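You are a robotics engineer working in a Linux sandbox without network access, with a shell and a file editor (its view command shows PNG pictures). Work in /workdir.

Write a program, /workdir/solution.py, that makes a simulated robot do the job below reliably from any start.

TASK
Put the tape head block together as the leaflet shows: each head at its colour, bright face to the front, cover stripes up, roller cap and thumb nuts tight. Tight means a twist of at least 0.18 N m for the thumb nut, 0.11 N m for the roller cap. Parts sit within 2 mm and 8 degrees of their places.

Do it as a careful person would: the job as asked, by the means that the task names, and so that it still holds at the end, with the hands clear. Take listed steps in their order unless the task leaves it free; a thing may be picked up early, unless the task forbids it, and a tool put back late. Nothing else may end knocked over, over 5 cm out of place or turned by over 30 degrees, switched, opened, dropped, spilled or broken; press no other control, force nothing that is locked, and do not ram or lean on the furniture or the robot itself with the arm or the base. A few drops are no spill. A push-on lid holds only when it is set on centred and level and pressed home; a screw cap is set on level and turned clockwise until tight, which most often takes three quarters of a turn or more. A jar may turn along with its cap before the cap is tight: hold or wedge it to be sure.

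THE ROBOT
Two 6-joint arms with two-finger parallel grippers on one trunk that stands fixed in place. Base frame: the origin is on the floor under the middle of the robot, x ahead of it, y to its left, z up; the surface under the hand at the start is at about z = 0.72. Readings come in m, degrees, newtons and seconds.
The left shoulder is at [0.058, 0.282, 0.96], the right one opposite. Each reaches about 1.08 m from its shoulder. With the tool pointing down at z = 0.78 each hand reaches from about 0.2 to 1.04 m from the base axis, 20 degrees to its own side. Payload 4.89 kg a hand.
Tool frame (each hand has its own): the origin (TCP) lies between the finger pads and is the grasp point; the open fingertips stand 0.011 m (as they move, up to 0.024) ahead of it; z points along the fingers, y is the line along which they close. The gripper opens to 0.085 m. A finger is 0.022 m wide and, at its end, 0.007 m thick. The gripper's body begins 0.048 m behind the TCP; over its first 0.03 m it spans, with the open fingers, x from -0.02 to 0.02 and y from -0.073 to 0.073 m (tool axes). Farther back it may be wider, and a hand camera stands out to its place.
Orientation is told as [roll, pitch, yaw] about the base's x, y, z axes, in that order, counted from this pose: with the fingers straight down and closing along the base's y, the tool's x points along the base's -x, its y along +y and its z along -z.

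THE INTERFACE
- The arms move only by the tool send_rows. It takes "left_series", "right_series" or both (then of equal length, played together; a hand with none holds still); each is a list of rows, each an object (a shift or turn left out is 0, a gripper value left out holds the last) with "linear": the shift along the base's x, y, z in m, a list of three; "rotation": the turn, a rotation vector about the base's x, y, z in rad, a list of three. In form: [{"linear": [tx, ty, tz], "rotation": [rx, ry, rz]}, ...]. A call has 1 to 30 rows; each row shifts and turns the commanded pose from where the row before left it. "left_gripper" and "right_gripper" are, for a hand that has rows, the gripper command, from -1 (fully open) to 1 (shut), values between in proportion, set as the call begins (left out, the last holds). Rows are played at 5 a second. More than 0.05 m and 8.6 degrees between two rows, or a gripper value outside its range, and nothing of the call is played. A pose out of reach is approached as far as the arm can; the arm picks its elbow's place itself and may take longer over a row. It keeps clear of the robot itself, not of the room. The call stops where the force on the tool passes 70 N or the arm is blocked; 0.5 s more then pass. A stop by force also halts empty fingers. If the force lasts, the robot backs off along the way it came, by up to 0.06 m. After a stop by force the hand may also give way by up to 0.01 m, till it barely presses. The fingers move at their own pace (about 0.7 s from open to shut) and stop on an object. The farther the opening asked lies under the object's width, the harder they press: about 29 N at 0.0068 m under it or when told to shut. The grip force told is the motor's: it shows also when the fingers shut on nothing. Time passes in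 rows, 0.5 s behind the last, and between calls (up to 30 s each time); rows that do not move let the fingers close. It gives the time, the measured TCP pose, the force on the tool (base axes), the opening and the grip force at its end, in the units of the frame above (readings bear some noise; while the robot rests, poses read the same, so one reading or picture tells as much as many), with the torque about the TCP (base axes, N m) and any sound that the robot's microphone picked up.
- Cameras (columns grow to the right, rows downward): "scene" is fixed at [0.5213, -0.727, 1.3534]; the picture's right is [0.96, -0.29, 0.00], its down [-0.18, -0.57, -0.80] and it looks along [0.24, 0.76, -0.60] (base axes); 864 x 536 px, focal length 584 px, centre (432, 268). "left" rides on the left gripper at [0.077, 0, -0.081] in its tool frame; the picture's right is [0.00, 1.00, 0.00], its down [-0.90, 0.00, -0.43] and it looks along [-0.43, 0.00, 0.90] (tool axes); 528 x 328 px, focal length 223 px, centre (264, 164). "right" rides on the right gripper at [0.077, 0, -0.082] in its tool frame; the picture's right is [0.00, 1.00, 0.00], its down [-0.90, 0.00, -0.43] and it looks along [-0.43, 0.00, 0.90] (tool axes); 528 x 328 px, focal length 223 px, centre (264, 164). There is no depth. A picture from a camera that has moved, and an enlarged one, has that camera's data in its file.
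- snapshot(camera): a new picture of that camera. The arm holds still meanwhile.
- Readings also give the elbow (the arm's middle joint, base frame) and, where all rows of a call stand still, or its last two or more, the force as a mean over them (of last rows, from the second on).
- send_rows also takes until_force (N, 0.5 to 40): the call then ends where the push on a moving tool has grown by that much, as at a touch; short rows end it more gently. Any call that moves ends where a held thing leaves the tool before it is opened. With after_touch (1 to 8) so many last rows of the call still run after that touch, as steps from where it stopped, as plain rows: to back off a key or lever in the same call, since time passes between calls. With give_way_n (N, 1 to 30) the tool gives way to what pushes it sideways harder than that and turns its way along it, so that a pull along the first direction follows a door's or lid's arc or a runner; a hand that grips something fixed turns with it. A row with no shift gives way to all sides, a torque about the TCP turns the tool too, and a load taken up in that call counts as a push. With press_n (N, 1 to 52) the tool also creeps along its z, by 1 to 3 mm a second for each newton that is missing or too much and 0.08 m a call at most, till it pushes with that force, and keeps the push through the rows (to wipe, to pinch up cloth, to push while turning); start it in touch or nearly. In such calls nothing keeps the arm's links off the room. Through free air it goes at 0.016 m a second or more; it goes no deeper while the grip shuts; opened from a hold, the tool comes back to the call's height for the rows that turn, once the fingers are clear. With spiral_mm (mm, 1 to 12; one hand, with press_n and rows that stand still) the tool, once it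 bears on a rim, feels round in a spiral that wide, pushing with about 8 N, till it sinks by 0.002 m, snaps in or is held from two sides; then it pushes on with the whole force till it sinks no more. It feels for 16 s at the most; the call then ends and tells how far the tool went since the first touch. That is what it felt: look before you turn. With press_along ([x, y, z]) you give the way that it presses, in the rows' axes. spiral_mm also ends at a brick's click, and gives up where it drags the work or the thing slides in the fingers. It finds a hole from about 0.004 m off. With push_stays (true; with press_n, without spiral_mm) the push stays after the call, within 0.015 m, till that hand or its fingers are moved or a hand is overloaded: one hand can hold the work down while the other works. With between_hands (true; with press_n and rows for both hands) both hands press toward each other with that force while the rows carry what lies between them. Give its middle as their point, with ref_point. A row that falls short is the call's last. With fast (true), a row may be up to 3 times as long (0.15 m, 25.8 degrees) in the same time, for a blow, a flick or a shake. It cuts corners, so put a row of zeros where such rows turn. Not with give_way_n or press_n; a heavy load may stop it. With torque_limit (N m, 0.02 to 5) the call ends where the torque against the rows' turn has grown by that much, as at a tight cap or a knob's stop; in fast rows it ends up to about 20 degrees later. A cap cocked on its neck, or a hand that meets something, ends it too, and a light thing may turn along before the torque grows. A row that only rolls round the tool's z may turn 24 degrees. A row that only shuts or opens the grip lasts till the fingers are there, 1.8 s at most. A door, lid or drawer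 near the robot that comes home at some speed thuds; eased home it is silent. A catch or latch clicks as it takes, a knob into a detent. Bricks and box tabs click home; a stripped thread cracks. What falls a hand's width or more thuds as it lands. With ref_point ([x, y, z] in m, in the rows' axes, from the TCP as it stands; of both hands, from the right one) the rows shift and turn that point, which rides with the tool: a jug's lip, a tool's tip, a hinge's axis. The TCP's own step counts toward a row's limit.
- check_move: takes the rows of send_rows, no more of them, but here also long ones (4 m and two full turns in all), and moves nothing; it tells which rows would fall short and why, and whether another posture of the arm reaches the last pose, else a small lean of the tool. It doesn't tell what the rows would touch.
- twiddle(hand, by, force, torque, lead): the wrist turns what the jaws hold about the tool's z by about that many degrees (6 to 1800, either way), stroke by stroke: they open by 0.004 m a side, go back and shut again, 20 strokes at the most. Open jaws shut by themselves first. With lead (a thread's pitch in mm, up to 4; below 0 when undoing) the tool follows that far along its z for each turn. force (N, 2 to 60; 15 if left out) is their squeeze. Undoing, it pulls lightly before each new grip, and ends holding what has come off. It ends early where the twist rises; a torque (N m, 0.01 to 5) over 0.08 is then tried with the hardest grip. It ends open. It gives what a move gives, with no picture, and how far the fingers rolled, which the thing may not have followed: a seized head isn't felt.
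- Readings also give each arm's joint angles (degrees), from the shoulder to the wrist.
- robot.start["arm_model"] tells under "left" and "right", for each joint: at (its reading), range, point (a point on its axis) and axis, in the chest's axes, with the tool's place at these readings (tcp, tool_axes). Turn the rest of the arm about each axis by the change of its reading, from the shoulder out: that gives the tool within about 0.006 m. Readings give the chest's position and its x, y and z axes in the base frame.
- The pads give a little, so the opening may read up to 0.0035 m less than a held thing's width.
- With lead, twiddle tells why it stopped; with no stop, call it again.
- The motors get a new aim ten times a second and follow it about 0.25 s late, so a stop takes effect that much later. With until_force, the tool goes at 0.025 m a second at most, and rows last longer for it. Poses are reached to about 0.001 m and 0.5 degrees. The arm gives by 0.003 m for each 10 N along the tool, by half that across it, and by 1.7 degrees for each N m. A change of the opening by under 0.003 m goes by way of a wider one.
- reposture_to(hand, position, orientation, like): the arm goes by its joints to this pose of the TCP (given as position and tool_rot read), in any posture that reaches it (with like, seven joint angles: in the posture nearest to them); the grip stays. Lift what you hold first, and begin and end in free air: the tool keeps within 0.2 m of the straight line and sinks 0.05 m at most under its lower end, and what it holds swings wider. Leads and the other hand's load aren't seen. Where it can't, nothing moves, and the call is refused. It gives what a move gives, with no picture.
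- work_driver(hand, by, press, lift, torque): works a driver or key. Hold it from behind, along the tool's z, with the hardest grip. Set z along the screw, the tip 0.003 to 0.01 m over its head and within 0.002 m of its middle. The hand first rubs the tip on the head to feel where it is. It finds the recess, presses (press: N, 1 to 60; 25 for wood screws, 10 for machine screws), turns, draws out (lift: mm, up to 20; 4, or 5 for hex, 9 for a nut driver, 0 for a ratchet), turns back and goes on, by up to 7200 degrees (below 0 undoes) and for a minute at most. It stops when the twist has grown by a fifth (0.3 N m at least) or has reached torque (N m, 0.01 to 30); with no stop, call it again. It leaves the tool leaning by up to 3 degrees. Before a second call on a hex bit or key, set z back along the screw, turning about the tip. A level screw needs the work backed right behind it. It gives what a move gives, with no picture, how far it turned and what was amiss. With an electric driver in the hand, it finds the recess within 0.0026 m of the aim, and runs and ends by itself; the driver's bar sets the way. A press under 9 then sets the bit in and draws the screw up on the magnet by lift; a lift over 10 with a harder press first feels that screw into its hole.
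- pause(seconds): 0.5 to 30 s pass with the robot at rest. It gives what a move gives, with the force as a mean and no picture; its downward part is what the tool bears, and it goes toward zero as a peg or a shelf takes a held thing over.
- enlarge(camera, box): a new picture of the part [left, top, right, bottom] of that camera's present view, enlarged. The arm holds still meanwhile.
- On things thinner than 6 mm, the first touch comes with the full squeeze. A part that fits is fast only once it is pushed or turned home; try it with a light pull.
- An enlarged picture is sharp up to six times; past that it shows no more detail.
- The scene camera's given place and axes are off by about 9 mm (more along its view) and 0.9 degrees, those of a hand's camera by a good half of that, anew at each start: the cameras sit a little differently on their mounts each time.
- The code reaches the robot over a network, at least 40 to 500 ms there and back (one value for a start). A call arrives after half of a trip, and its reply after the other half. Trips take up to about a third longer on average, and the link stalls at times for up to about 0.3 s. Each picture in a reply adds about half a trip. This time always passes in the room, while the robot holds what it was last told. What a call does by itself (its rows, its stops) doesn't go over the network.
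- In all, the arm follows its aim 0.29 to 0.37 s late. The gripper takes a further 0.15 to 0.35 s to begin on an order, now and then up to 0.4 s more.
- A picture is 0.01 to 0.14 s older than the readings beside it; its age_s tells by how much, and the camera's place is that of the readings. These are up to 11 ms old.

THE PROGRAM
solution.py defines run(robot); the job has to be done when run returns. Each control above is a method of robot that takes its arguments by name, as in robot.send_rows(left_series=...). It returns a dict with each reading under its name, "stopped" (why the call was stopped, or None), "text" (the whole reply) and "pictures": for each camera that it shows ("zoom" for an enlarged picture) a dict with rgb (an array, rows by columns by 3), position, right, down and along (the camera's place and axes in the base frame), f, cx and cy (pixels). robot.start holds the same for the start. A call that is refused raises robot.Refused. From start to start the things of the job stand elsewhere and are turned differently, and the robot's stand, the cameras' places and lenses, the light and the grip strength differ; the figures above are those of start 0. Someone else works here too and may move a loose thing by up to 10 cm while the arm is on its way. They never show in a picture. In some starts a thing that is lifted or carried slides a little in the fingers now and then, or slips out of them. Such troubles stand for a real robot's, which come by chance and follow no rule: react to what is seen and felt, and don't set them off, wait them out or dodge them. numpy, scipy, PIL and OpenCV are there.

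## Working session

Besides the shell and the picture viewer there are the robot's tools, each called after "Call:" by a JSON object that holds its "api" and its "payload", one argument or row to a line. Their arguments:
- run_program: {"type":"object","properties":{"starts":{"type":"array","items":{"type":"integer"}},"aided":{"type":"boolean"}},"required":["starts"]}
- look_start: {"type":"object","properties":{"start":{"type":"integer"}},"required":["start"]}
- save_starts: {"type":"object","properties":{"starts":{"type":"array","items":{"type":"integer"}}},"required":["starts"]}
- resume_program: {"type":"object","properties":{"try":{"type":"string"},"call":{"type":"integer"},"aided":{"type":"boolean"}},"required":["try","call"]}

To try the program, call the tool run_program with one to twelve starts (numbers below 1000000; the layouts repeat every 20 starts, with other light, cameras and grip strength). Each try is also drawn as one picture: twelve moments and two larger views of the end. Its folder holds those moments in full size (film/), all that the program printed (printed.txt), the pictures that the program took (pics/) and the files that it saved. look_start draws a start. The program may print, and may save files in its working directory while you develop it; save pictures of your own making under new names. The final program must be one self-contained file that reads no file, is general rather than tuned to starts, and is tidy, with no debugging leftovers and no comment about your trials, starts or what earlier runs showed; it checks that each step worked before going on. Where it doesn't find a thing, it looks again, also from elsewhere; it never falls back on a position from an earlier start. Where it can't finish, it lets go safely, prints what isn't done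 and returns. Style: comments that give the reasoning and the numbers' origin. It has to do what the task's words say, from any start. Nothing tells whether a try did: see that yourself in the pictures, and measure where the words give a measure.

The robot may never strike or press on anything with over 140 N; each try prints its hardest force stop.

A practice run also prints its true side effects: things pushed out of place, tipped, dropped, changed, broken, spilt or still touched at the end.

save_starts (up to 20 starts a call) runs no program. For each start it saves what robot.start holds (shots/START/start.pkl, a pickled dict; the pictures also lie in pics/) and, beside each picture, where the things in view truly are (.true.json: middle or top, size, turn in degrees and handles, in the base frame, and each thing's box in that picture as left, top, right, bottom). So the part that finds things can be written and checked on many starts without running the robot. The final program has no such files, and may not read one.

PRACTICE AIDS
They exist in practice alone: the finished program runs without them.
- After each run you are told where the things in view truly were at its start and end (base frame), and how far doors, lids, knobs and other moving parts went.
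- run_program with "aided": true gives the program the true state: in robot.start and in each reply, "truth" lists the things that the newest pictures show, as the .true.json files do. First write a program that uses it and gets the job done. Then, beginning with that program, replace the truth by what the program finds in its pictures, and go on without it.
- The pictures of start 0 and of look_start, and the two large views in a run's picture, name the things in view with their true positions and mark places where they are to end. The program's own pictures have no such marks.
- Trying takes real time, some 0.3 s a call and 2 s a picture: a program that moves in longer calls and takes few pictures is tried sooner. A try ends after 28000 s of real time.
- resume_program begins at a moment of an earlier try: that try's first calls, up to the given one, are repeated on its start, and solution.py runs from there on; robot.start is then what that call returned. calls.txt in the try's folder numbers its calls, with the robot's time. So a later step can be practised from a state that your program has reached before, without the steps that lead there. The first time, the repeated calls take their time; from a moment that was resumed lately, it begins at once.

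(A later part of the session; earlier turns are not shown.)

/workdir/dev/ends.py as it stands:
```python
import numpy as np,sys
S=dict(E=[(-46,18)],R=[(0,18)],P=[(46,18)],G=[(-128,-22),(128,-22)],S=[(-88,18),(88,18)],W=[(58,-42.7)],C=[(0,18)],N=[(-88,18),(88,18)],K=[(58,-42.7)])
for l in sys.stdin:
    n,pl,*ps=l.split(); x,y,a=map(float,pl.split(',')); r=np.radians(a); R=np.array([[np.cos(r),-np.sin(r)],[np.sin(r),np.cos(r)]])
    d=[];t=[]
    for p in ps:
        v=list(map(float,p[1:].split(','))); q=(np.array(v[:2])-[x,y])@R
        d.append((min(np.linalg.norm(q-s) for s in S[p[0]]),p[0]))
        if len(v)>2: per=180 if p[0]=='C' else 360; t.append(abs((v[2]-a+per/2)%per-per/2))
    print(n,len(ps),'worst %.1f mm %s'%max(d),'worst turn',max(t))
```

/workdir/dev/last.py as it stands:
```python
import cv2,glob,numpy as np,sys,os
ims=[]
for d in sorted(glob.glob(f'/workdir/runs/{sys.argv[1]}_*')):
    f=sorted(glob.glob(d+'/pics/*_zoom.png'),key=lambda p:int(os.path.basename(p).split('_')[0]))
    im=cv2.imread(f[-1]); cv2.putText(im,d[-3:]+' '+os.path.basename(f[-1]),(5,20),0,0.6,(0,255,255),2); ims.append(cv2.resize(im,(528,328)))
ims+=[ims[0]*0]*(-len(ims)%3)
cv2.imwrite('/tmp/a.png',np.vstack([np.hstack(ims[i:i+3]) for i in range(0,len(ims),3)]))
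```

View /tmp/b.png

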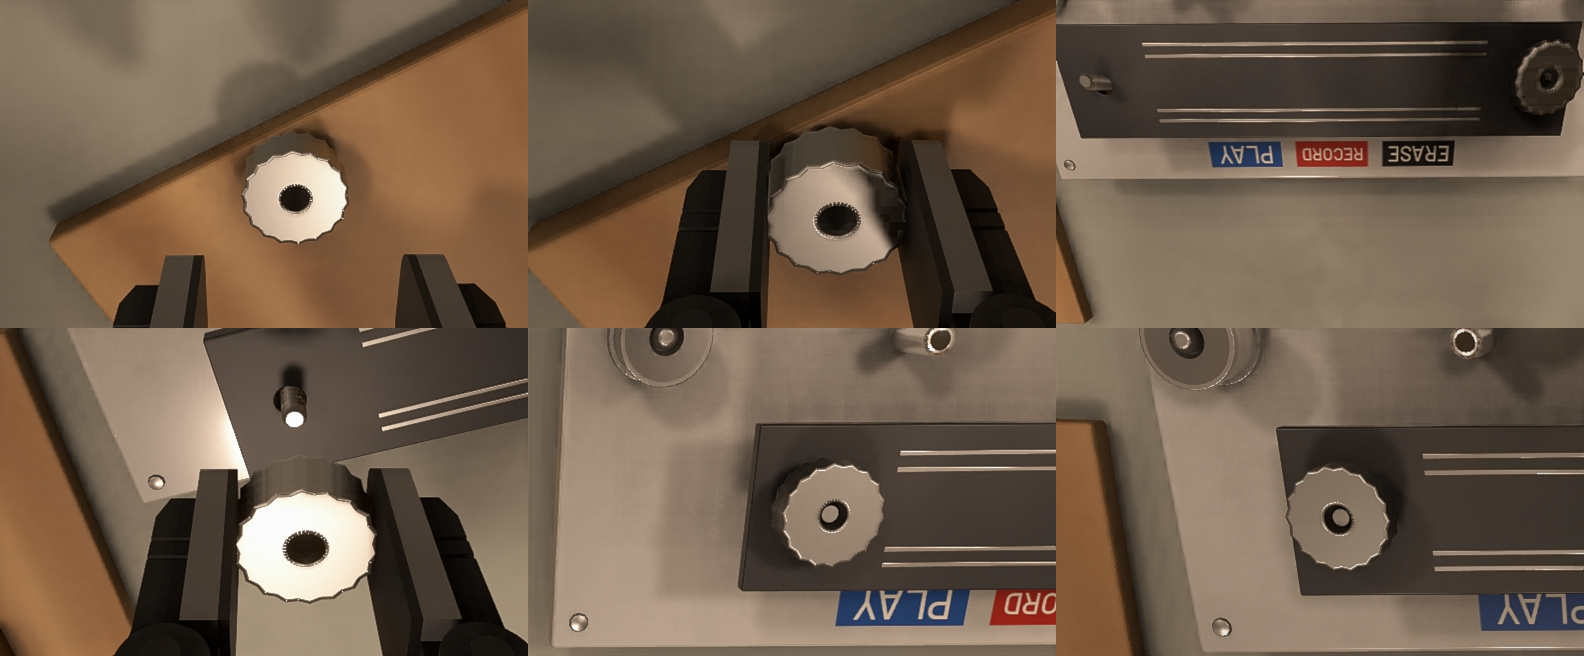

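Call:
{"api": "run_program", "payload": {
  "starts": [810,811,812,813,814,815,816,817,818,819]
}}

```text
start 810: the program ran to its end; ended at 2209 s after 837 calls; force stops 0; side effects: none; picture: runs/032_start810/film.png
truly, at the start (base frame, m): head plate middle [0.752, 0.078, 0.758], turned -20.0 degrees; erase head middle [0.809, 0.288, 0.743], turned -97.0 degrees; record head middle [0.827, 0.427, 0.743], turned -97.0 degrees; playback head middle [0.818, 0.358, 0.743], turned -97.0 degrees; guide roller middle [0.747, 0.417, 0.741], turned -70.0 degrees; spacer pillar middle [0.944, -0.032, 0.736], turned 73.0 degrees; guide roller middle [0.744, 0.372, 0.741], turned -97.0 degrees; spacer pillar middle [0.639, -0.195, 0.736], turned -164.0 degrees; pinch roller middle [0.733, 0.283, 0.739], turned -128.0 degrees; head cover middle [0.835, -0.256, 0.744], turned -101.0 degrees; thumb nut middle [0.731, -0.194, 0.737], turned -101.0 degrees; thumb nut middle [0.717, -0.263, 0.737], turned -101.0 degrees; roller cap middle [0.761, -0.312, 0.737], turned -101.0 degrees; head parts board middle [0.78, -0.245, 0.731], turned -101.0 degrees; head parts board middle [0.778, 0.363, 0.725], turned -97.0 degrees; yellow jack plug middle [0.908, 0.389, 0.727], turned 180.0 degrees
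truly, at the end (base frame, m): head plate middle [0.751, 0.078, 0.758], turned -20.0 degrees; erase head middle [0.714, 0.11, 0.761], turned -20.0 degrees; record head middle [0.758, 0.095, 0.761], turned -20.0 degrees; playback head middle [0.801, 0.08, 0.761], turned -20.0 degrees; guide roller middle [0.865, 0.015, 0.762], turned -100.0 degrees; spacer pillar middle [0.675, 0.125, 0.764], turned 84.0 degrees; guide roller middle [0.623, 0.101, 0.762], turned -114.0 degrees; spacer pillar middle [0.84, 0.066, 0.764], turned -134.0 degrees; pinch roller middle [0.791, 0.018, 0.76], turned -88.0 degrees; head cover middle [0.758, 0.096, 0.782], turned 161.0 degrees; thumb nut middle [0.675, 0.125, 0.792], turned -116.0 degrees; thumb nut middle [0.84, 0.066, 0.792], turned -92.0 degrees; roller cap middle [0.791, 0.018, 0.777], turned -97.0 degrees; head parts board middle [0.778, 0.363, 0.725], turned -97.0 degrees
erase head: in place
record head: in place
playback head: in place
guide roller: in place
guide roller: in place
pinch roller: the part has shifted in the fingers
pinch roller: the part is no longer where it was
pinch roller: in place
roller cap: in place and tight
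spacer pillar: in place
spacer pillar: in place
head cover: in place
thumb nut: in place and tight
thumb nut: the part has shifted in the fingers
thumb nut: in place and tight
The tape head block is complete.

start 811: the program ran to its end; ended at 1087 s after 396 calls; force stops 0; side effects: none; picture: runs/032_start811/film.png
truly, at the start (base frame, m): head plate middle [0.759, -0.126, 0.758], turned -178.0 degrees; erase head middle [0.817, 0.196, 0.743], turned -92.0 degrees; record head middle [0.823, 0.336, 0.743], turned -92.0 degrees; playback head middle [0.828, 0.254, 0.743], turned 50.0 degrees; guide roller middle [0.748, 0.339, 0.741], turned -92.0 degrees; spacer pillar middle [0.658, -0.322, 0.736], turned -29.0 degrees; guide roller middle [0.745, 0.274, 0.741], turned -92.0 degrees; spacer pillar middle [0.702, -0.256, 0.746], turned 124.0 degrees; pinch roller middle [0.748, 0.186, 0.739], turned -147.0 degrees; head cover middle [0.834, -0.368, 0.744], turned -93.0 degrees; thumb nut middle [0.724, -0.34, 0.737], turned 169.0 degrees; thumb nut middle [0.718, -0.392, 0.737], turned -93.0 degrees; roller cap middle [0.769, -0.435, 0.737], turned -93.0 degrees; head parts board middle [0.78, 0.268, 0.725], turned -92.0 degrees; head parts board middle [0.778, -0.365, 0.731], turned -93.0 degrees; yellow jack plug middle [0.908, 0.289, 0.727], turned 180.0 degrees
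truly, at the end (base frame, m): head plate middle [0.759, -0.126, 0.758], turned -178.0 degrees; erase head middle [0.806, -0.142, 0.761], turned -178.0 degrees; record head middle [0.759, -0.145, 0.761], turned -178.0 degrees; playback head middle [0.714, -0.146, 0.761], turned -178.0 degrees; guide roller middle [0.63, -0.109, 0.762], turned -123.0 degrees; spacer pillar middle [0.672, -0.148, 0.764], turned -14.0 degrees; guide roller middle [0.886, -0.1, 0.762], turned -136.0 degrees; spacer pillar middle [0.847, -0.141, 0.764], turned 139.0 degrees; pinch roller middle [0.7, -0.085, 0.76], turned 167.0 degrees; head cover middle [0.758, -0.144, 0.782], turned 2.0 degrees; thumb nut middle [0.847, -0.141, 0.792], turned 165.0 degrees; thumb nut middle [0.671, -0.147, 0.792], turned -78.0 degrees; roller cap middle [0.699, -0.085, 0.777], turned -77.0 degrees; head parts board middle [0.778, -0.365, 0.731], turned -93.0 degrees
erase head: in place
record head: in place
playback head: in place
guide roller: in place
guide roller: in place
pinch roller: in place
roller cap: in place and tight
spacer pillar: in place
spacer pillar: in place
head cover: in place
thumb nut: in place and tight
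thumb nut: in place and tight
The tape head block is complete.

start 812: the program ran to its end; ended at 1408 s after 543 calls; force stops 0; side effects: none; picture: runs/032_start812/film.png
truly, at the start (base frame, m): head plate middle [0.732, 0.067, 0.758], turned -166.0 degrees; erase head middle [0.834, 0.262, 0.743], turned -88.0 degrees; record head middle [0.83, 0.402, 0.743], turned -88.0 degrees; playback head middle [0.832, 0.332, 0.743], turned -88.0 degrees; guide roller middle [0.755, 0.4, 0.741], turned -88.0 degrees; spacer pillar middle [0.933, -0.255, 0.736], turned 111.0 degrees; guide roller middle [0.756, 0.335, 0.741], turned -88.0 degrees; spacer pillar middle [0.652, -0.34, 0.736], turned 171.0 degrees; pinch roller middle [0.758, 0.262, 0.739], turned -88.0 degrees; head cover middle [0.827, -0.266, 0.744], turned -90.0 degrees; thumb nut middle [0.713, -0.226, 0.737], turned -90.0 degrees; thumb nut middle [0.713, -0.296, 0.737], turned -90.0 degrees; roller cap middle [0.767, -0.336, 0.737], turned -90.0 degrees; head parts board middle [0.771, -0.266, 0.731], turned -90.0 degrees; head parts board middle [0.792, 0.331, 0.725], turned -88.0 degrees
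truly, at the end (base frame, m): head plate middle [0.732, 0.067, 0.758], turned -166.0 degrees; erase head middle [0.782, 0.061, 0.761], turned -166.0 degrees; record head middle [0.736, 0.05, 0.761], turned -167.0 degrees; playback head middle [0.692, 0.039, 0.761], turned -166.0 degrees; guide roller middle [0.602, 0.058, 0.762], turned -111.0 degrees; spacer pillar middle [0.822, 0.07, 0.764], turned 141.0 degrees; guide roller middle [0.852, 0.119, 0.762], turned -88.0 degrees; spacer pillar middle [0.651, 0.028, 0.764], turned -160.0 degrees; pinch roller middle [0.666, 0.095, 0.76], turned -148.0 degrees; head cover middle [0.736, 0.049, 0.782], turned -167.0 degrees; thumb nut middle [0.822, 0.07, 0.792], turned 74.0 degrees; thumb nut middle [0.651, 0.029, 0.792], turned -84.0 degrees; roller cap middle [0.666, 0.095, 0.777], turned -75.0 degrees
erase head: in place
record head: in place
playback head: the part has shifted in the fingers
playback head: in place
guide roller: in place
guide roller: in place
pinch roller: in place
roller cap: in place and tight
spacer pillar: in place
spacer pillar: in place
head cover: in place
thumb nut: the part has slipped out of the fingers
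thumb nut: the part has slipped out of the fingers
thumb nut: the right arm stopped: stopped in row 2 (right hand): the held thing left the tool; the commanded pose is now the measured one
thumb nut: in place and tight
thumb nut: in place and tight
The tape head block is complete.

start 813: the program ran to its end; ended at 1369 s after 431 calls; force stops 0; side effects: none; picture: runs/032_start813/film.png
truly, at the start (base frame, m): head plate middle [0.723, 0.048, 0.758], turned -63.0 degrees; erase head middle [0.814, 0.289, 0.743], turned -133.0 degrees; record head middle [0.832, 0.416, 0.743], turned -90.0 degrees; playback head middle [0.83, 0.359, 0.743], turned 83.0 degrees; guide roller middle [0.757, 0.416, 0.741], turned -90.0 degrees; spacer pillar middle [0.682, -0.164, 0.736], turned 42.0 degrees; guide roller middle [0.757, 0.351, 0.741], turned -90.0 degrees; spacer pillar middle [0.786, -0.396, 0.736], turned -144.0 degrees; pinch roller middle [0.756, 0.278, 0.739], turned -90.0 degrees; head cover middle [0.844, -0.26, 0.744], turned -90.0 degrees; thumb nut middle [0.73, -0.22, 0.737], turned -90.0 degrees; thumb nut middle [0.73, -0.276, 0.737], turned 99.0 degrees; roller cap middle [0.783, -0.33, 0.737], turned -90.0 degrees; head parts board middle [0.788, -0.26, 0.731], turned -90.0 degrees; head parts board middle [0.792, 0.346, 0.725], turned -90.0 degrees; teal band t-shirt middle [1.074, -0.36, 0.755], its own corners (two of the hem, then the upper outer ends) [[0.993, -0.356, 0.722], [1.069, -0.338, 0.721], [1.09, -0.459, 0.721], [1.013, -0.287, 0.723]], the middle of its top edge [1.165, -0.413, 0.722], 17% lying open
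truly, at the end (base frame, m): head plate middle [0.723, 0.047, 0.758], turned -63.0 degrees; erase head middle [0.718, 0.097, 0.761], turned -63.0 degrees; record head middle [0.739, 0.055, 0.761], turned -63.0 degrees; playback head middle [0.759, 0.014, 0.761], turned -63.0 degrees; guide roller middle [0.645, 0.151, 0.762], turned -120.0 degrees; spacer pillar middle [0.699, 0.134, 0.764], turned 56.0 degrees; guide roller middle [0.762, -0.077, 0.762], turned -144.0 degrees; spacer pillar middle [0.778, -0.023, 0.764], turned -117.0 degrees; pinch roller middle [0.711, -0.024, 0.76], turned -91.0 degrees; head cover middle [0.738, 0.056, 0.782], turned 117.0 degrees; thumb nut middle [0.699, 0.134, 0.792], turned -81.0 degrees; thumb nut middle [0.779, -0.023, 0.792], turned 86.0 degrees; roller cap middle [0.711, -0.024, 0.777], turned -68.0 degrees; head parts board middle [0.792, 0.346, 0.725], turned -90.0 degrees
erase head: in place
record head: in place
playback head: in place
guide roller: the fingers closed to 0 mm instead of 21
guide roller: in place
guide roller: in place
pinch roller: in place
roller cap: in place and tight
spacer pillar: in place
spacer pillar: in place
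head cover: in place
thumb nut: in place and tight
thumb nut: in place and tight
The tape head block is complete.

start 814: the program ran to its end; ended at 1138 s after 438 calls; force stops 0; side effects: none; picture: runs/032_start814/film.png
truly, at the start (base frame, m): head plate middle [0.743, 0.104, 0.758], turned -160.0 degrees; erase head middle [0.878, 0.32, 0.743], turned -90.0 degrees; record head middle [0.86, 0.443, 0.743], turned -49.0 degrees; playback head middle [0.878, 0.39, 0.743], turned -90.0 degrees; guide roller middle [0.803, 0.46, 0.741], turned -90.0 degrees; spacer pillar middle [0.948, 0.023, 0.736], turned -3.0 degrees; guide roller middle [0.784, 0.412, 0.741], turned 49.0 degrees; spacer pillar middle [0.696, -0.219, 0.736], turned -66.0 degrees; pinch roller middle [0.803, 0.322, 0.739], turned -90.0 degrees; head cover middle [0.884, -0.201, 0.744], turned -80.0 degrees; thumb nut middle [0.765, -0.181, 0.737], turned -80.0 degrees; thumb nut middle [0.777, -0.25, 0.737], turned -80.0 degrees; roller cap middle [0.818, -0.293, 0.737], turned 144.0 degrees; head parts board middle [0.838, 0.39, 0.725], turned -90.0 degrees; head parts board middle [0.829, -0.21, 0.731], turned -80.0 degrees; yellow jack plug middle [0.958, 0.439, 0.727], turned 180.0 degrees
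truly, at the end (base frame, m): head plate middle [0.743, 0.105, 0.758], turned -160.0 degrees; erase head middle [0.792, 0.103, 0.761], turned -160.0 degrees; record head middle [0.749, 0.088, 0.761], turned -160.0 degrees; playback head middle [0.706, 0.071, 0.761], turned -160.0 degrees; guide roller middle [0.615, 0.081, 0.762], turned -120.0 degrees; spacer pillar middle [0.832, 0.118, 0.764], turned 13.0 degrees; guide roller middle [0.855, 0.169, 0.762], turned 49.0 degrees; spacer pillar middle [0.667, 0.057, 0.764], turned -36.0 degrees; pinch roller middle [0.674, 0.125, 0.76], turned -134.0 degrees; head cover middle [0.749, 0.088, 0.782], turned 21.0 degrees; thumb nut middle [0.832, 0.118, 0.792], turned -96.0 degrees; thumb nut middle [0.666, 0.058, 0.792], turned -100.0 degrees; roller cap middle [0.673, 0.125, 0.777], turned 179.0 degrees
erase head: in place
record head: in place
playback head: in place
guide roller: in place
guide roller: in place
pinch roller: in place
roller cap: in place and tight
spacer pillar: in place
spacer pillar: in place
head cover: in place
thumb nut: in place and tight
thumb nut: in place and tight
The tape head block is complete.

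start 815: the program ran to its end; ended at 1154 s after 414 calls; force stops 0; side effects: none; picture: runs/032_start815/film.png
truly, at the start (base frame, m): head plate middle [0.747, 0.058, 0.758], turned -170.0 degrees; erase head middle [0.768, 0.215, 0.743], turned -88.0 degrees; record head middle [0.767, 0.373, 0.743], turned -89.0 degrees; playback head middle [0.766, 0.285, 0.743], turned -88.0 degrees; guide roller middle [0.688, 0.351, 0.741], turned -88.0 degrees; spacer pillar middle [0.853, -0.287, 0.736], turned 127.0 degrees; guide roller middle [0.69, 0.287, 0.741], turned -88.0 degrees; spacer pillar middle [0.636, -0.089, 0.736], turned 4.0 degrees; pinch roller middle [0.693, 0.214, 0.739], turned -88.0 degrees; head cover middle [0.779, -0.316, 0.744], turned -99.0 degrees; thumb nut middle [0.672, -0.259, 0.737], turned -99.0 degrees; thumb nut middle [0.661, -0.329, 0.737], turned -99.0 degrees; roller cap middle [0.703, -0.358, 0.737], turned 121.0 degrees; head parts board middle [0.725, 0.283, 0.725], turned -88.0 degrees; head parts board middle [0.723, -0.308, 0.731], turned -99.0 degrees; yellow jack plug middle [0.858, 0.339, 0.727], turned 180.0 degrees
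truly, at the end (base frame, m): head plate middle [0.747, 0.058, 0.758], turned -170.0 degrees; erase head middle [0.796, 0.048, 0.761], turned -170.0 degrees; record head middle [0.75, 0.04, 0.761], turned -170.0 degrees; playback head middle [0.705, 0.032, 0.761], turned -170.0 degrees; guide roller middle [0.618, 0.057, 0.762], turned -101.0 degrees; spacer pillar middle [0.664, 0.025, 0.764], turned 157.0 degrees; guide roller middle [0.87, 0.102, 0.762], turned -88.0 degrees; spacer pillar middle [0.837, 0.056, 0.764], turned 19.0 degrees; pinch roller middle [0.683, 0.09, 0.76], turned -148.0 degrees; head cover middle [0.75, 0.04, 0.782], turned -170.0 degrees; thumb nut middle [0.837, 0.055, 0.792], turned -88.0 degrees; roller cap middle [0.683, 0.09, 0.777], turned 157.0 degrees; head parts board middle [0.723, -0.308, 0.731], turned -99.0 degrees; head parts board middle [0.725, 0.283, 0.725], turned -88.0 degrees
erase head: in place
record head: in place
playback head: in place
guide roller: in place
guide roller: in place
pinch roller: in place
roller cap: in place and tight
spacer pillar: in place
spacer pillar: in place
head cover: in place
thumb nut: in place and tight
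thumb nut: in place and tight
The tape head block is complete.

start 816: the program ran to its end; ended at 1144 s after 457 calls; force stops 0; side effects: none; picture: runs/032_start816/film.png
truly, at the start (base frame, m): head plate middle [0.745, -0.014, 0.758], turned -76.0 degrees; erase head middle [0.773, 0.215, 0.743], turned -94.0 degrees; record head middle [0.782, 0.355, 0.743], turned -94.0 degrees; playback head middle [0.777, 0.285, 0.743], turned -94.0 degrees; guide roller middle [0.707, 0.36, 0.741], turned -94.0 degrees; spacer pillar middle [0.626, -0.426, 0.728], turned -93.0 degrees; guide roller middle [0.69, 0.29, 0.741], turned 26.0 degrees; spacer pillar middle [0.618, -0.057, 0.736], turned -72.0 degrees; pinch roller middle [0.705, 0.209, 0.739], turned -44.0 degrees; head cover middle [0.791, -0.325, 0.744], turned -93.0 degrees; thumb nut middle [0.679, -0.28, 0.737], turned -93.0 degrees; thumb nut middle [0.675, -0.35, 0.737], turned -93.0 degrees; roller cap middle [0.726, -0.392, 0.737], turned -93.0 degrees; head parts board middle [0.735, -0.323, 0.731], turned -93.0 degrees; head parts board middle [0.737, 0.288, 0.725], turned -94.0 degrees; yellow jack plug middle [0.858, 0.339, 0.727], turned 180.0 degrees
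truly, at the end (base frame, m): head plate middle [0.745, -0.014, 0.758], turned -75.0 degrees; erase head middle [0.751, 0.035, 0.761], turned -76.0 degrees; record head middle [0.762, -0.01, 0.761], turned -75.0 degrees; playback head middle [0.773, -0.054, 0.761], turned -76.0 degrees; guide roller middle [0.755, -0.144, 0.762], turned -154.0 degrees; spacer pillar middle [0.784, -0.095, 0.764], turned -122.0 degrees; guide roller middle [0.691, 0.105, 0.762], turned 12.0 degrees; spacer pillar middle [0.739, 0.076, 0.764], turned -56.0 degrees; pinch roller middle [0.717, -0.081, 0.76], turned -45.0 degrees; head cover middle [0.762, -0.009, 0.782], turned 105.0 degrees; thumb nut middle [0.74, 0.076, 0.792], turned -100.0 degrees; thumb nut middle [0.784, -0.095, 0.792], turned -113.0 degrees; roller cap middle [0.717, -0.081, 0.777], turned -63.0 degrees; head parts board middle [0.735, -0.323, 0.731], turned -93.0 degrees; head parts board middle [0.737, 0.288, 0.725], turned -94.0 degrees
erase head: in place
record head: in place
playback head: in place
guide roller: the part is no longer where it was
guide roller: in place
guide roller: in place
pinch roller: in place
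roller cap: in place and tight
spacer pillar: in place
spacer pillar: in place
head cover: in place
thumb nut: in place and tight
thumb nut: in place and tight
The tape head block is complete.

start 817: the program ran to its end; ended at 1411 s after 549 calls; force stops 0; side effects: none; picture: runs/032_start817/film.png
truly, at the start (base frame, m): head plate middle [0.764, 0.041, 0.758], turned 76.0 degrees; erase head middle [0.695, 0.268, 0.743], turned -95.0 degrees; record head middle [0.706, 0.407, 0.743], turned -95.0 degrees; playback head middle [0.7, 0.337, 0.743], turned -95.0 degrees; guide roller middle [0.645, 0.393, 0.741], turned -62.0 degrees; spacer pillar middle [0.535, -0.301, 0.736], turned 42.0 degrees; guide roller middle [0.643, 0.347, 0.741], turned -78.0 degrees; spacer pillar middle [0.671, -0.408, 0.728], turned 3.0 degrees; pinch roller middle [0.62, 0.276, 0.739], turned -95.0 degrees; head cover middle [0.737, -0.257, 0.744], turned -85.0 degrees; thumb nut middle [0.62, -0.226, 0.737], turned -85.0 degrees; thumb nut middle [0.626, -0.296, 0.737], turned -85.0 degrees; roller cap middle [0.682, -0.332, 0.737], turned -85.0 degrees; head parts board middle [0.66, 0.341, 0.725], turned -95.0 degrees; head parts board middle [0.681, -0.262, 0.731], turned -85.0 degrees; yellow jack plug middle [0.808, 0.389, 0.727], turned 180.0 degrees
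truly, at the end (base frame, m): head plate middle [0.763, 0.041, 0.758], turned 76.0 degrees; erase head middle [0.734, 0.002, 0.761], turned 76.0 degrees; record head middle [0.745, 0.045, 0.761], turned 76.0 degrees; playback head middle [0.756, 0.091, 0.761], turned 75.0 degrees; guide roller middle [0.816, 0.16, 0.762], turned -90.0 degrees; spacer pillar middle [0.724, -0.04, 0.764], turned 59.0 degrees; guide roller middle [0.753, -0.088, 0.762], turned -105.0 degrees; pinch roller middle [0.819, 0.087, 0.76], turned -114.0 degrees; head cover middle [0.746, 0.047, 0.782], turned 75.0 degrees; thumb nut middle [0.724, -0.04, 0.792], turned -88.0 degrees; thumb nut middle [0.767, 0.131, 0.792], turned -75.0 degrees; roller cap middle [0.819, 0.087, 0.777], turned -29.0 degrees; head parts board middle [0.66, 0.341, 0.725], turned -95.0 degrees; head parts board middle [0.681, -0.262, 0.731], turned -85.0 degrees; yellow session lead middle [0.825, 0.525, 0.723]; yellow jack plug middle [0.808, 0.389, 0.727], turned 180.0 degrees
erase head: in place
record head: in place
playback head: the part is no longer where it was
playback head: in place
guide roller: in place
guide roller: in place
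pinch roller: in place
roller cap: in place and tight
spacer pillar: in place
spacer pillar: the part has slipped out of the fingers
spacer pillar: in place
head cover: the part has slipped out of the fingers
head cover: in place
thumb nut: in place and tight
thumb nut: in place and tight
The tape head block is complete.

start 818: the program ran to its end; ended at 1168 s after 430 calls; force stops 0; side effects: none; picture: runs/032_start818/film.png
truly, at the start (base frame, m): head plate middle [0.756, 0.003, 0.758], turned -170.0 degrees; erase head middle [0.915, 0.164, 0.743], turned -98.0 degrees; record head middle [0.926, 0.315, 0.743], turned 108.0 degrees; playback head middle [0.924, 0.234, 0.743], turned -98.0 degrees; guide roller middle [0.881, 0.324, 0.741], turned -146.0 degrees; spacer pillar middle [1.004, -0.061, 0.736], turned 157.0 degrees; guide roller middle [0.85, 0.249, 0.741], turned -98.0 degrees; spacer pillar middle [0.995, -0.151, 0.736], turned -37.0 degrees; pinch roller middle [0.84, 0.177, 0.739], turned -98.0 degrees; head cover middle [0.938, -0.37, 0.744], turned -97.0 degrees; thumb nut middle [0.812, -0.328, 0.737], turned -107.0 degrees; thumb nut middle [0.821, -0.386, 0.737], turned -97.0 degrees; roller cap middle [0.869, -0.432, 0.737], turned -97.0 degrees
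truly, at the end (base frame, m): head plate middle [0.756, 0.002, 0.758], turned -170.0 degrees; erase head middle [0.804, -0.008, 0.761], turned -170.0 degrees; record head middle [0.76, -0.016, 0.761], turned -170.0 degrees; playback head middle [0.714, -0.024, 0.761], turned -170.0 degrees; guide roller middle [0.626, 0.002, 0.762], turned 179.0 degrees; spacer pillar middle [0.846, -0.001, 0.764], turned 153.0 degrees; guide roller middle [0.878, 0.046, 0.762], turned -99.0 degrees; spacer pillar middle [0.672, -0.03, 0.764], turned -38.0 degrees; pinch roller middle [0.692, 0.035, 0.76], turned -143.0 degrees; head cover middle [0.76, -0.016, 0.782], turned -171.0 degrees; thumb nut middle [0.846, -0.001, 0.792], turned -114.0 degrees; thumb nut middle [0.673, -0.031, 0.792], turned -88.0 degrees; roller cap middle [0.692, 0.035, 0.777], turned -57.0 degrees
erase head: in place
record head: in place
playback head: in place
guide roller: in place
guide roller: in place
pinch roller: in place
roller cap: the part is no longer where it was
roller cap: in place and tight
spacer pillar: in place
spacer pillar: in place
head cover: in place
thumb nut: in place and tight
thumb nut: in place and tight
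The tape head block is complete.

start 819: the program ran to its end; ended at 1272 s after 436 calls; force stops 0; side effects: none; picture: runs/032_start819/film.png
truly, at the start (base frame, m): head plate middle [0.73, 0.104, 0.758], turned -170.0 degrees; erase head middle [0.875, 0.314, 0.743], turned 54.0 degrees; record head middle [0.875, 0.452, 0.743], turned -153.0 degrees; playback head middle [0.884, 0.394, 0.743], turned -90.0 degrees; guide roller middle [0.809, 0.464, 0.741], turned -90.0 degrees; spacer pillar middle [0.721, -0.297, 0.736], turned -101.0 degrees; guide roller middle [0.793, 0.398, 0.741], turned 31.0 degrees; spacer pillar middle [0.956, -0.073, 0.736], turned -84.0 degrees; pinch roller middle [0.808, 0.326, 0.739], turned -90.0 degrees; head cover middle [0.896, -0.214, 0.744], turned -90.0 degrees; thumb nut middle [0.783, -0.173, 0.737], turned -90.0 degrees; thumb nut middle [0.782, -0.243, 0.737], turned -90.0 degrees; roller cap middle [0.835, -0.284, 0.737], turned -90.0 degrees; head parts board middle [0.844, 0.394, 0.725], turned -90.0 degrees
truly, at the end (base frame, m): head plate middle [0.73, 0.104, 0.758], turned -170.0 degrees; erase head middle [0.779, 0.094, 0.761], turned -170.0 degrees; record head middle [0.734, 0.086, 0.761], turned -169.0 degrees; playback head middle [0.689, 0.078, 0.761], turned -170.0 degrees; guide roller middle [0.601, 0.104, 0.762], turned -120.0 degrees; spacer pillar middle [0.646, 0.071, 0.764], turned -72.0 degrees; guide roller middle [0.852, 0.148, 0.762], turned 16.0 degrees; spacer pillar middle [0.82, 0.102, 0.764], turned -64.0 degrees; pinch roller middle [0.666, 0.136, 0.76], turned -150.0 degrees; head cover middle [0.733, 0.085, 0.782], turned -170.0 degrees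; thumb nut middle [0.82, 0.102, 0.792], turned -115.0 degrees; thumb nut middle [0.647, 0.071, 0.792], turned -95.0 degrees; roller cap middle [0.666, 0.136, 0.777], turned -68.0 degrees
erase head: in place
record head: in place
playback head: the part has shifted in the fingers
playback head: in place
guide roller: in place
guide roller: in place
pinch roller: in place
roller cap: in place and tight
spacer pillar: in place
spacer pillar: in place
head cover: in place
thumb nut: in place and tight
thumb nut: in place and tight
The tape head block is complete.
```

```bash
cd /workdir && python3 dev/ends.py <<'E'
810 751,78,-20 E714,110,-20 R758,95,-20 P801,80,-20 G865,15 S675,125 G623,101 S840,66 W791,18 C758,96,161 N675,125 N840,66 K791,18
811 759,-126,-178 E806,-142,-178 R759,-145,-178 P714,-146,-178 G630,-109 S672,-148 G886,-100 S847,-141 W700,-85 C758,-144,2 N847,-141 N671,-147 K699,-85
812 732,67,-166 E782,61,-166 R736,50,-167 P692,39,-166 G602,58 S822,70 G852,119 S651,28 W666,95 C736,49,-167 N822,70 N651,29 K666,95
813 723,47,-63 E718,97,-63 R739,55,-63 P759,14,-63 G645,151 S699,134 G762,-77 S778,-23 W711,-24 C738,56,117 N699,134 N779,-23 K711,-24
814 743,105,-160 E792,103,-160 R749,88,-160 P706,71,-160 G615,81 S832,118 G855,169 S667,57 W674,125 C749,88,21 N832,118 N666,58 K673,125
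815 747,58,-170 E796,48,-170 R750,40,-170 P705,32,-170 G618,57 S664,25 G870,102 S837,56 W683,90 C750,40,-170 N837,55 K683,90
816 745,-14,-75.5 E751,35,-76 R762,-10,-75 P773,-54,-76 G755,-144 S784,-95 G691,105 S739,76 W717,-81 C762,-9,105 N740,76 N784,-95 K717,-81
817 763,41,76 E734,2,76 R745,45,76 P756,91,75 G816,160 S724,-40 G753,-88 W819,87 C746,47,75 N724,-40 N767,131 K819,87
818 756,2,-170 E804,-8,-170 R760,-16,-170 P714,-24,-170 G626,2 S846,-1 G878,46 S672,-30 W692,35 C760,-16,-171 N846,-1 N673,-31 K692,35
819 730,104,-170 E779,94,-170 R734,86,-169 P689,78,-170 G601,104 S646,71 G852,148 S820,102 W666,136 C733,85,-170 N820,102 N647,71 K666,136
E
python3 dev/last.py 032
python3 - <<'E'
import cv2,glob,os,numpy as np
def last(d,n):
    f=sorted(glob.glob(f'/workdir/runs/{d}/pics/*_zoom.png'),key=lambda p:int(os.path.basename(p).split('_')[0]))[-n:]
    out=[]
    for p in f:
        im=cv2.resize(cv2.imread(p),(528,328)); cv2.putText(im,d[-3:]+' '+os.path.basename(p),(5,20),0,0.6,(0,255,255),2); out.append(im)
    return out
a=last('032_start815',3)
f=[cv2.resize(cv2.imread(sorted(glob.glob(f'/workdir/runs/032_start{s}/film/*.png'))[-1]),(792,491)) for s in (815,817)]
cv2.imwrite('/tmp/b.png',np.vstack([np.hstack(a),np.hstack(f)]))
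E
grep -c . runs/032_start810/calls.txt; cmp solution.py dev/final_v2.py && echo same
```

```text
810 12 worst 1.9 mm G worst turn 1.0
811 12 worst 1.6 mm C worst turn 0.0
812 12 worst 1.2 mm G worst turn 1.0
813 12 worst 1.3 mm C worst turn 0.0
814 12 worst 1.4 mm P worst turn 1.0
815 11 worst 1.0 mm G worst turn 0.0
816 12 worst 1.4 mm S worst turn 0.5
817 11 worst 1.7 mm C worst turn 1.0
818 12 worst 1.2 mm W worst turn 1.0
819 12 worst 1.3 mm C worst turn 1.0
837
same
```

View /tmp/a.png

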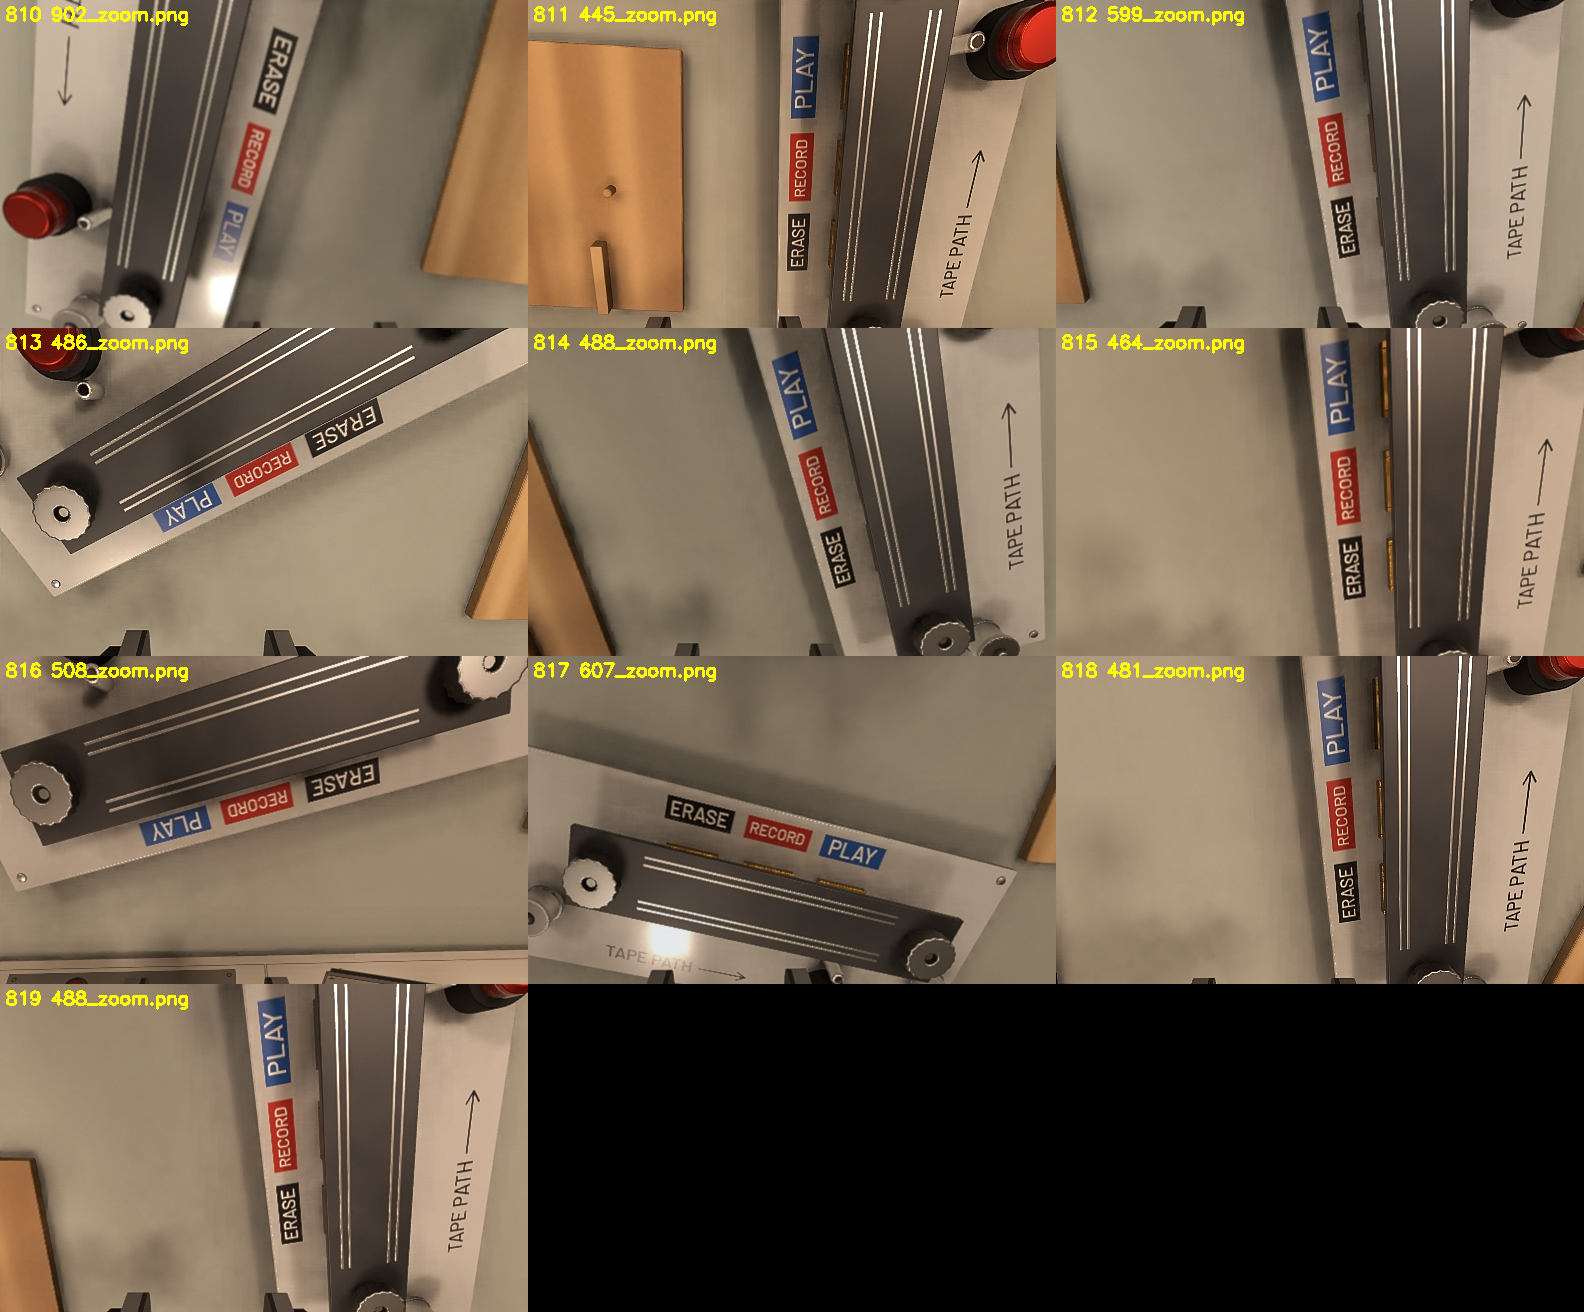

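View /tmp/b.png

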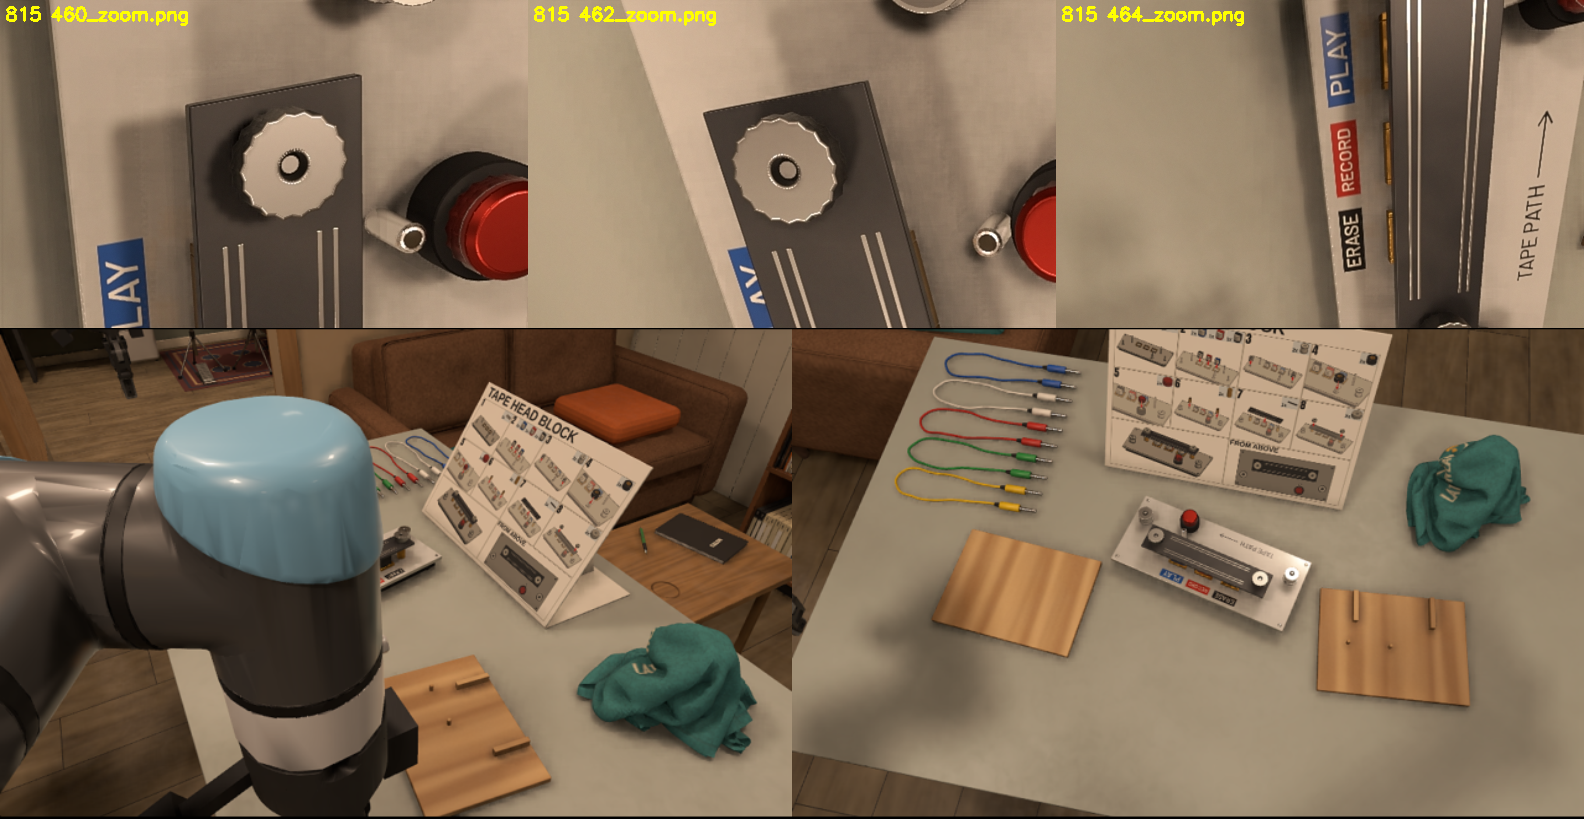

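```bash
cd /workdir && head -3 runs/032_start810/calls.txt | cut -c1-200; grep -n -E "twiddle|press_n" runs/032_start810/calls.txt | cut -c1-110 | awk 'NR%2==1' | head -50; python3 dev/lint.py 2>&1 | tail -3; grep -n -E "open\(|imwrite|truth|pickle|np\.save" solution.py
```

```text
1 3.4 s send_rows
2 7.1 s send_rows
3 7.6 s enlarge
361:361 793.9 s twiddle
461:461 1123.9 s twiddle
463:463 1227.3 s twiddle
829:829 2156.2 s twiddle
unused def run
```

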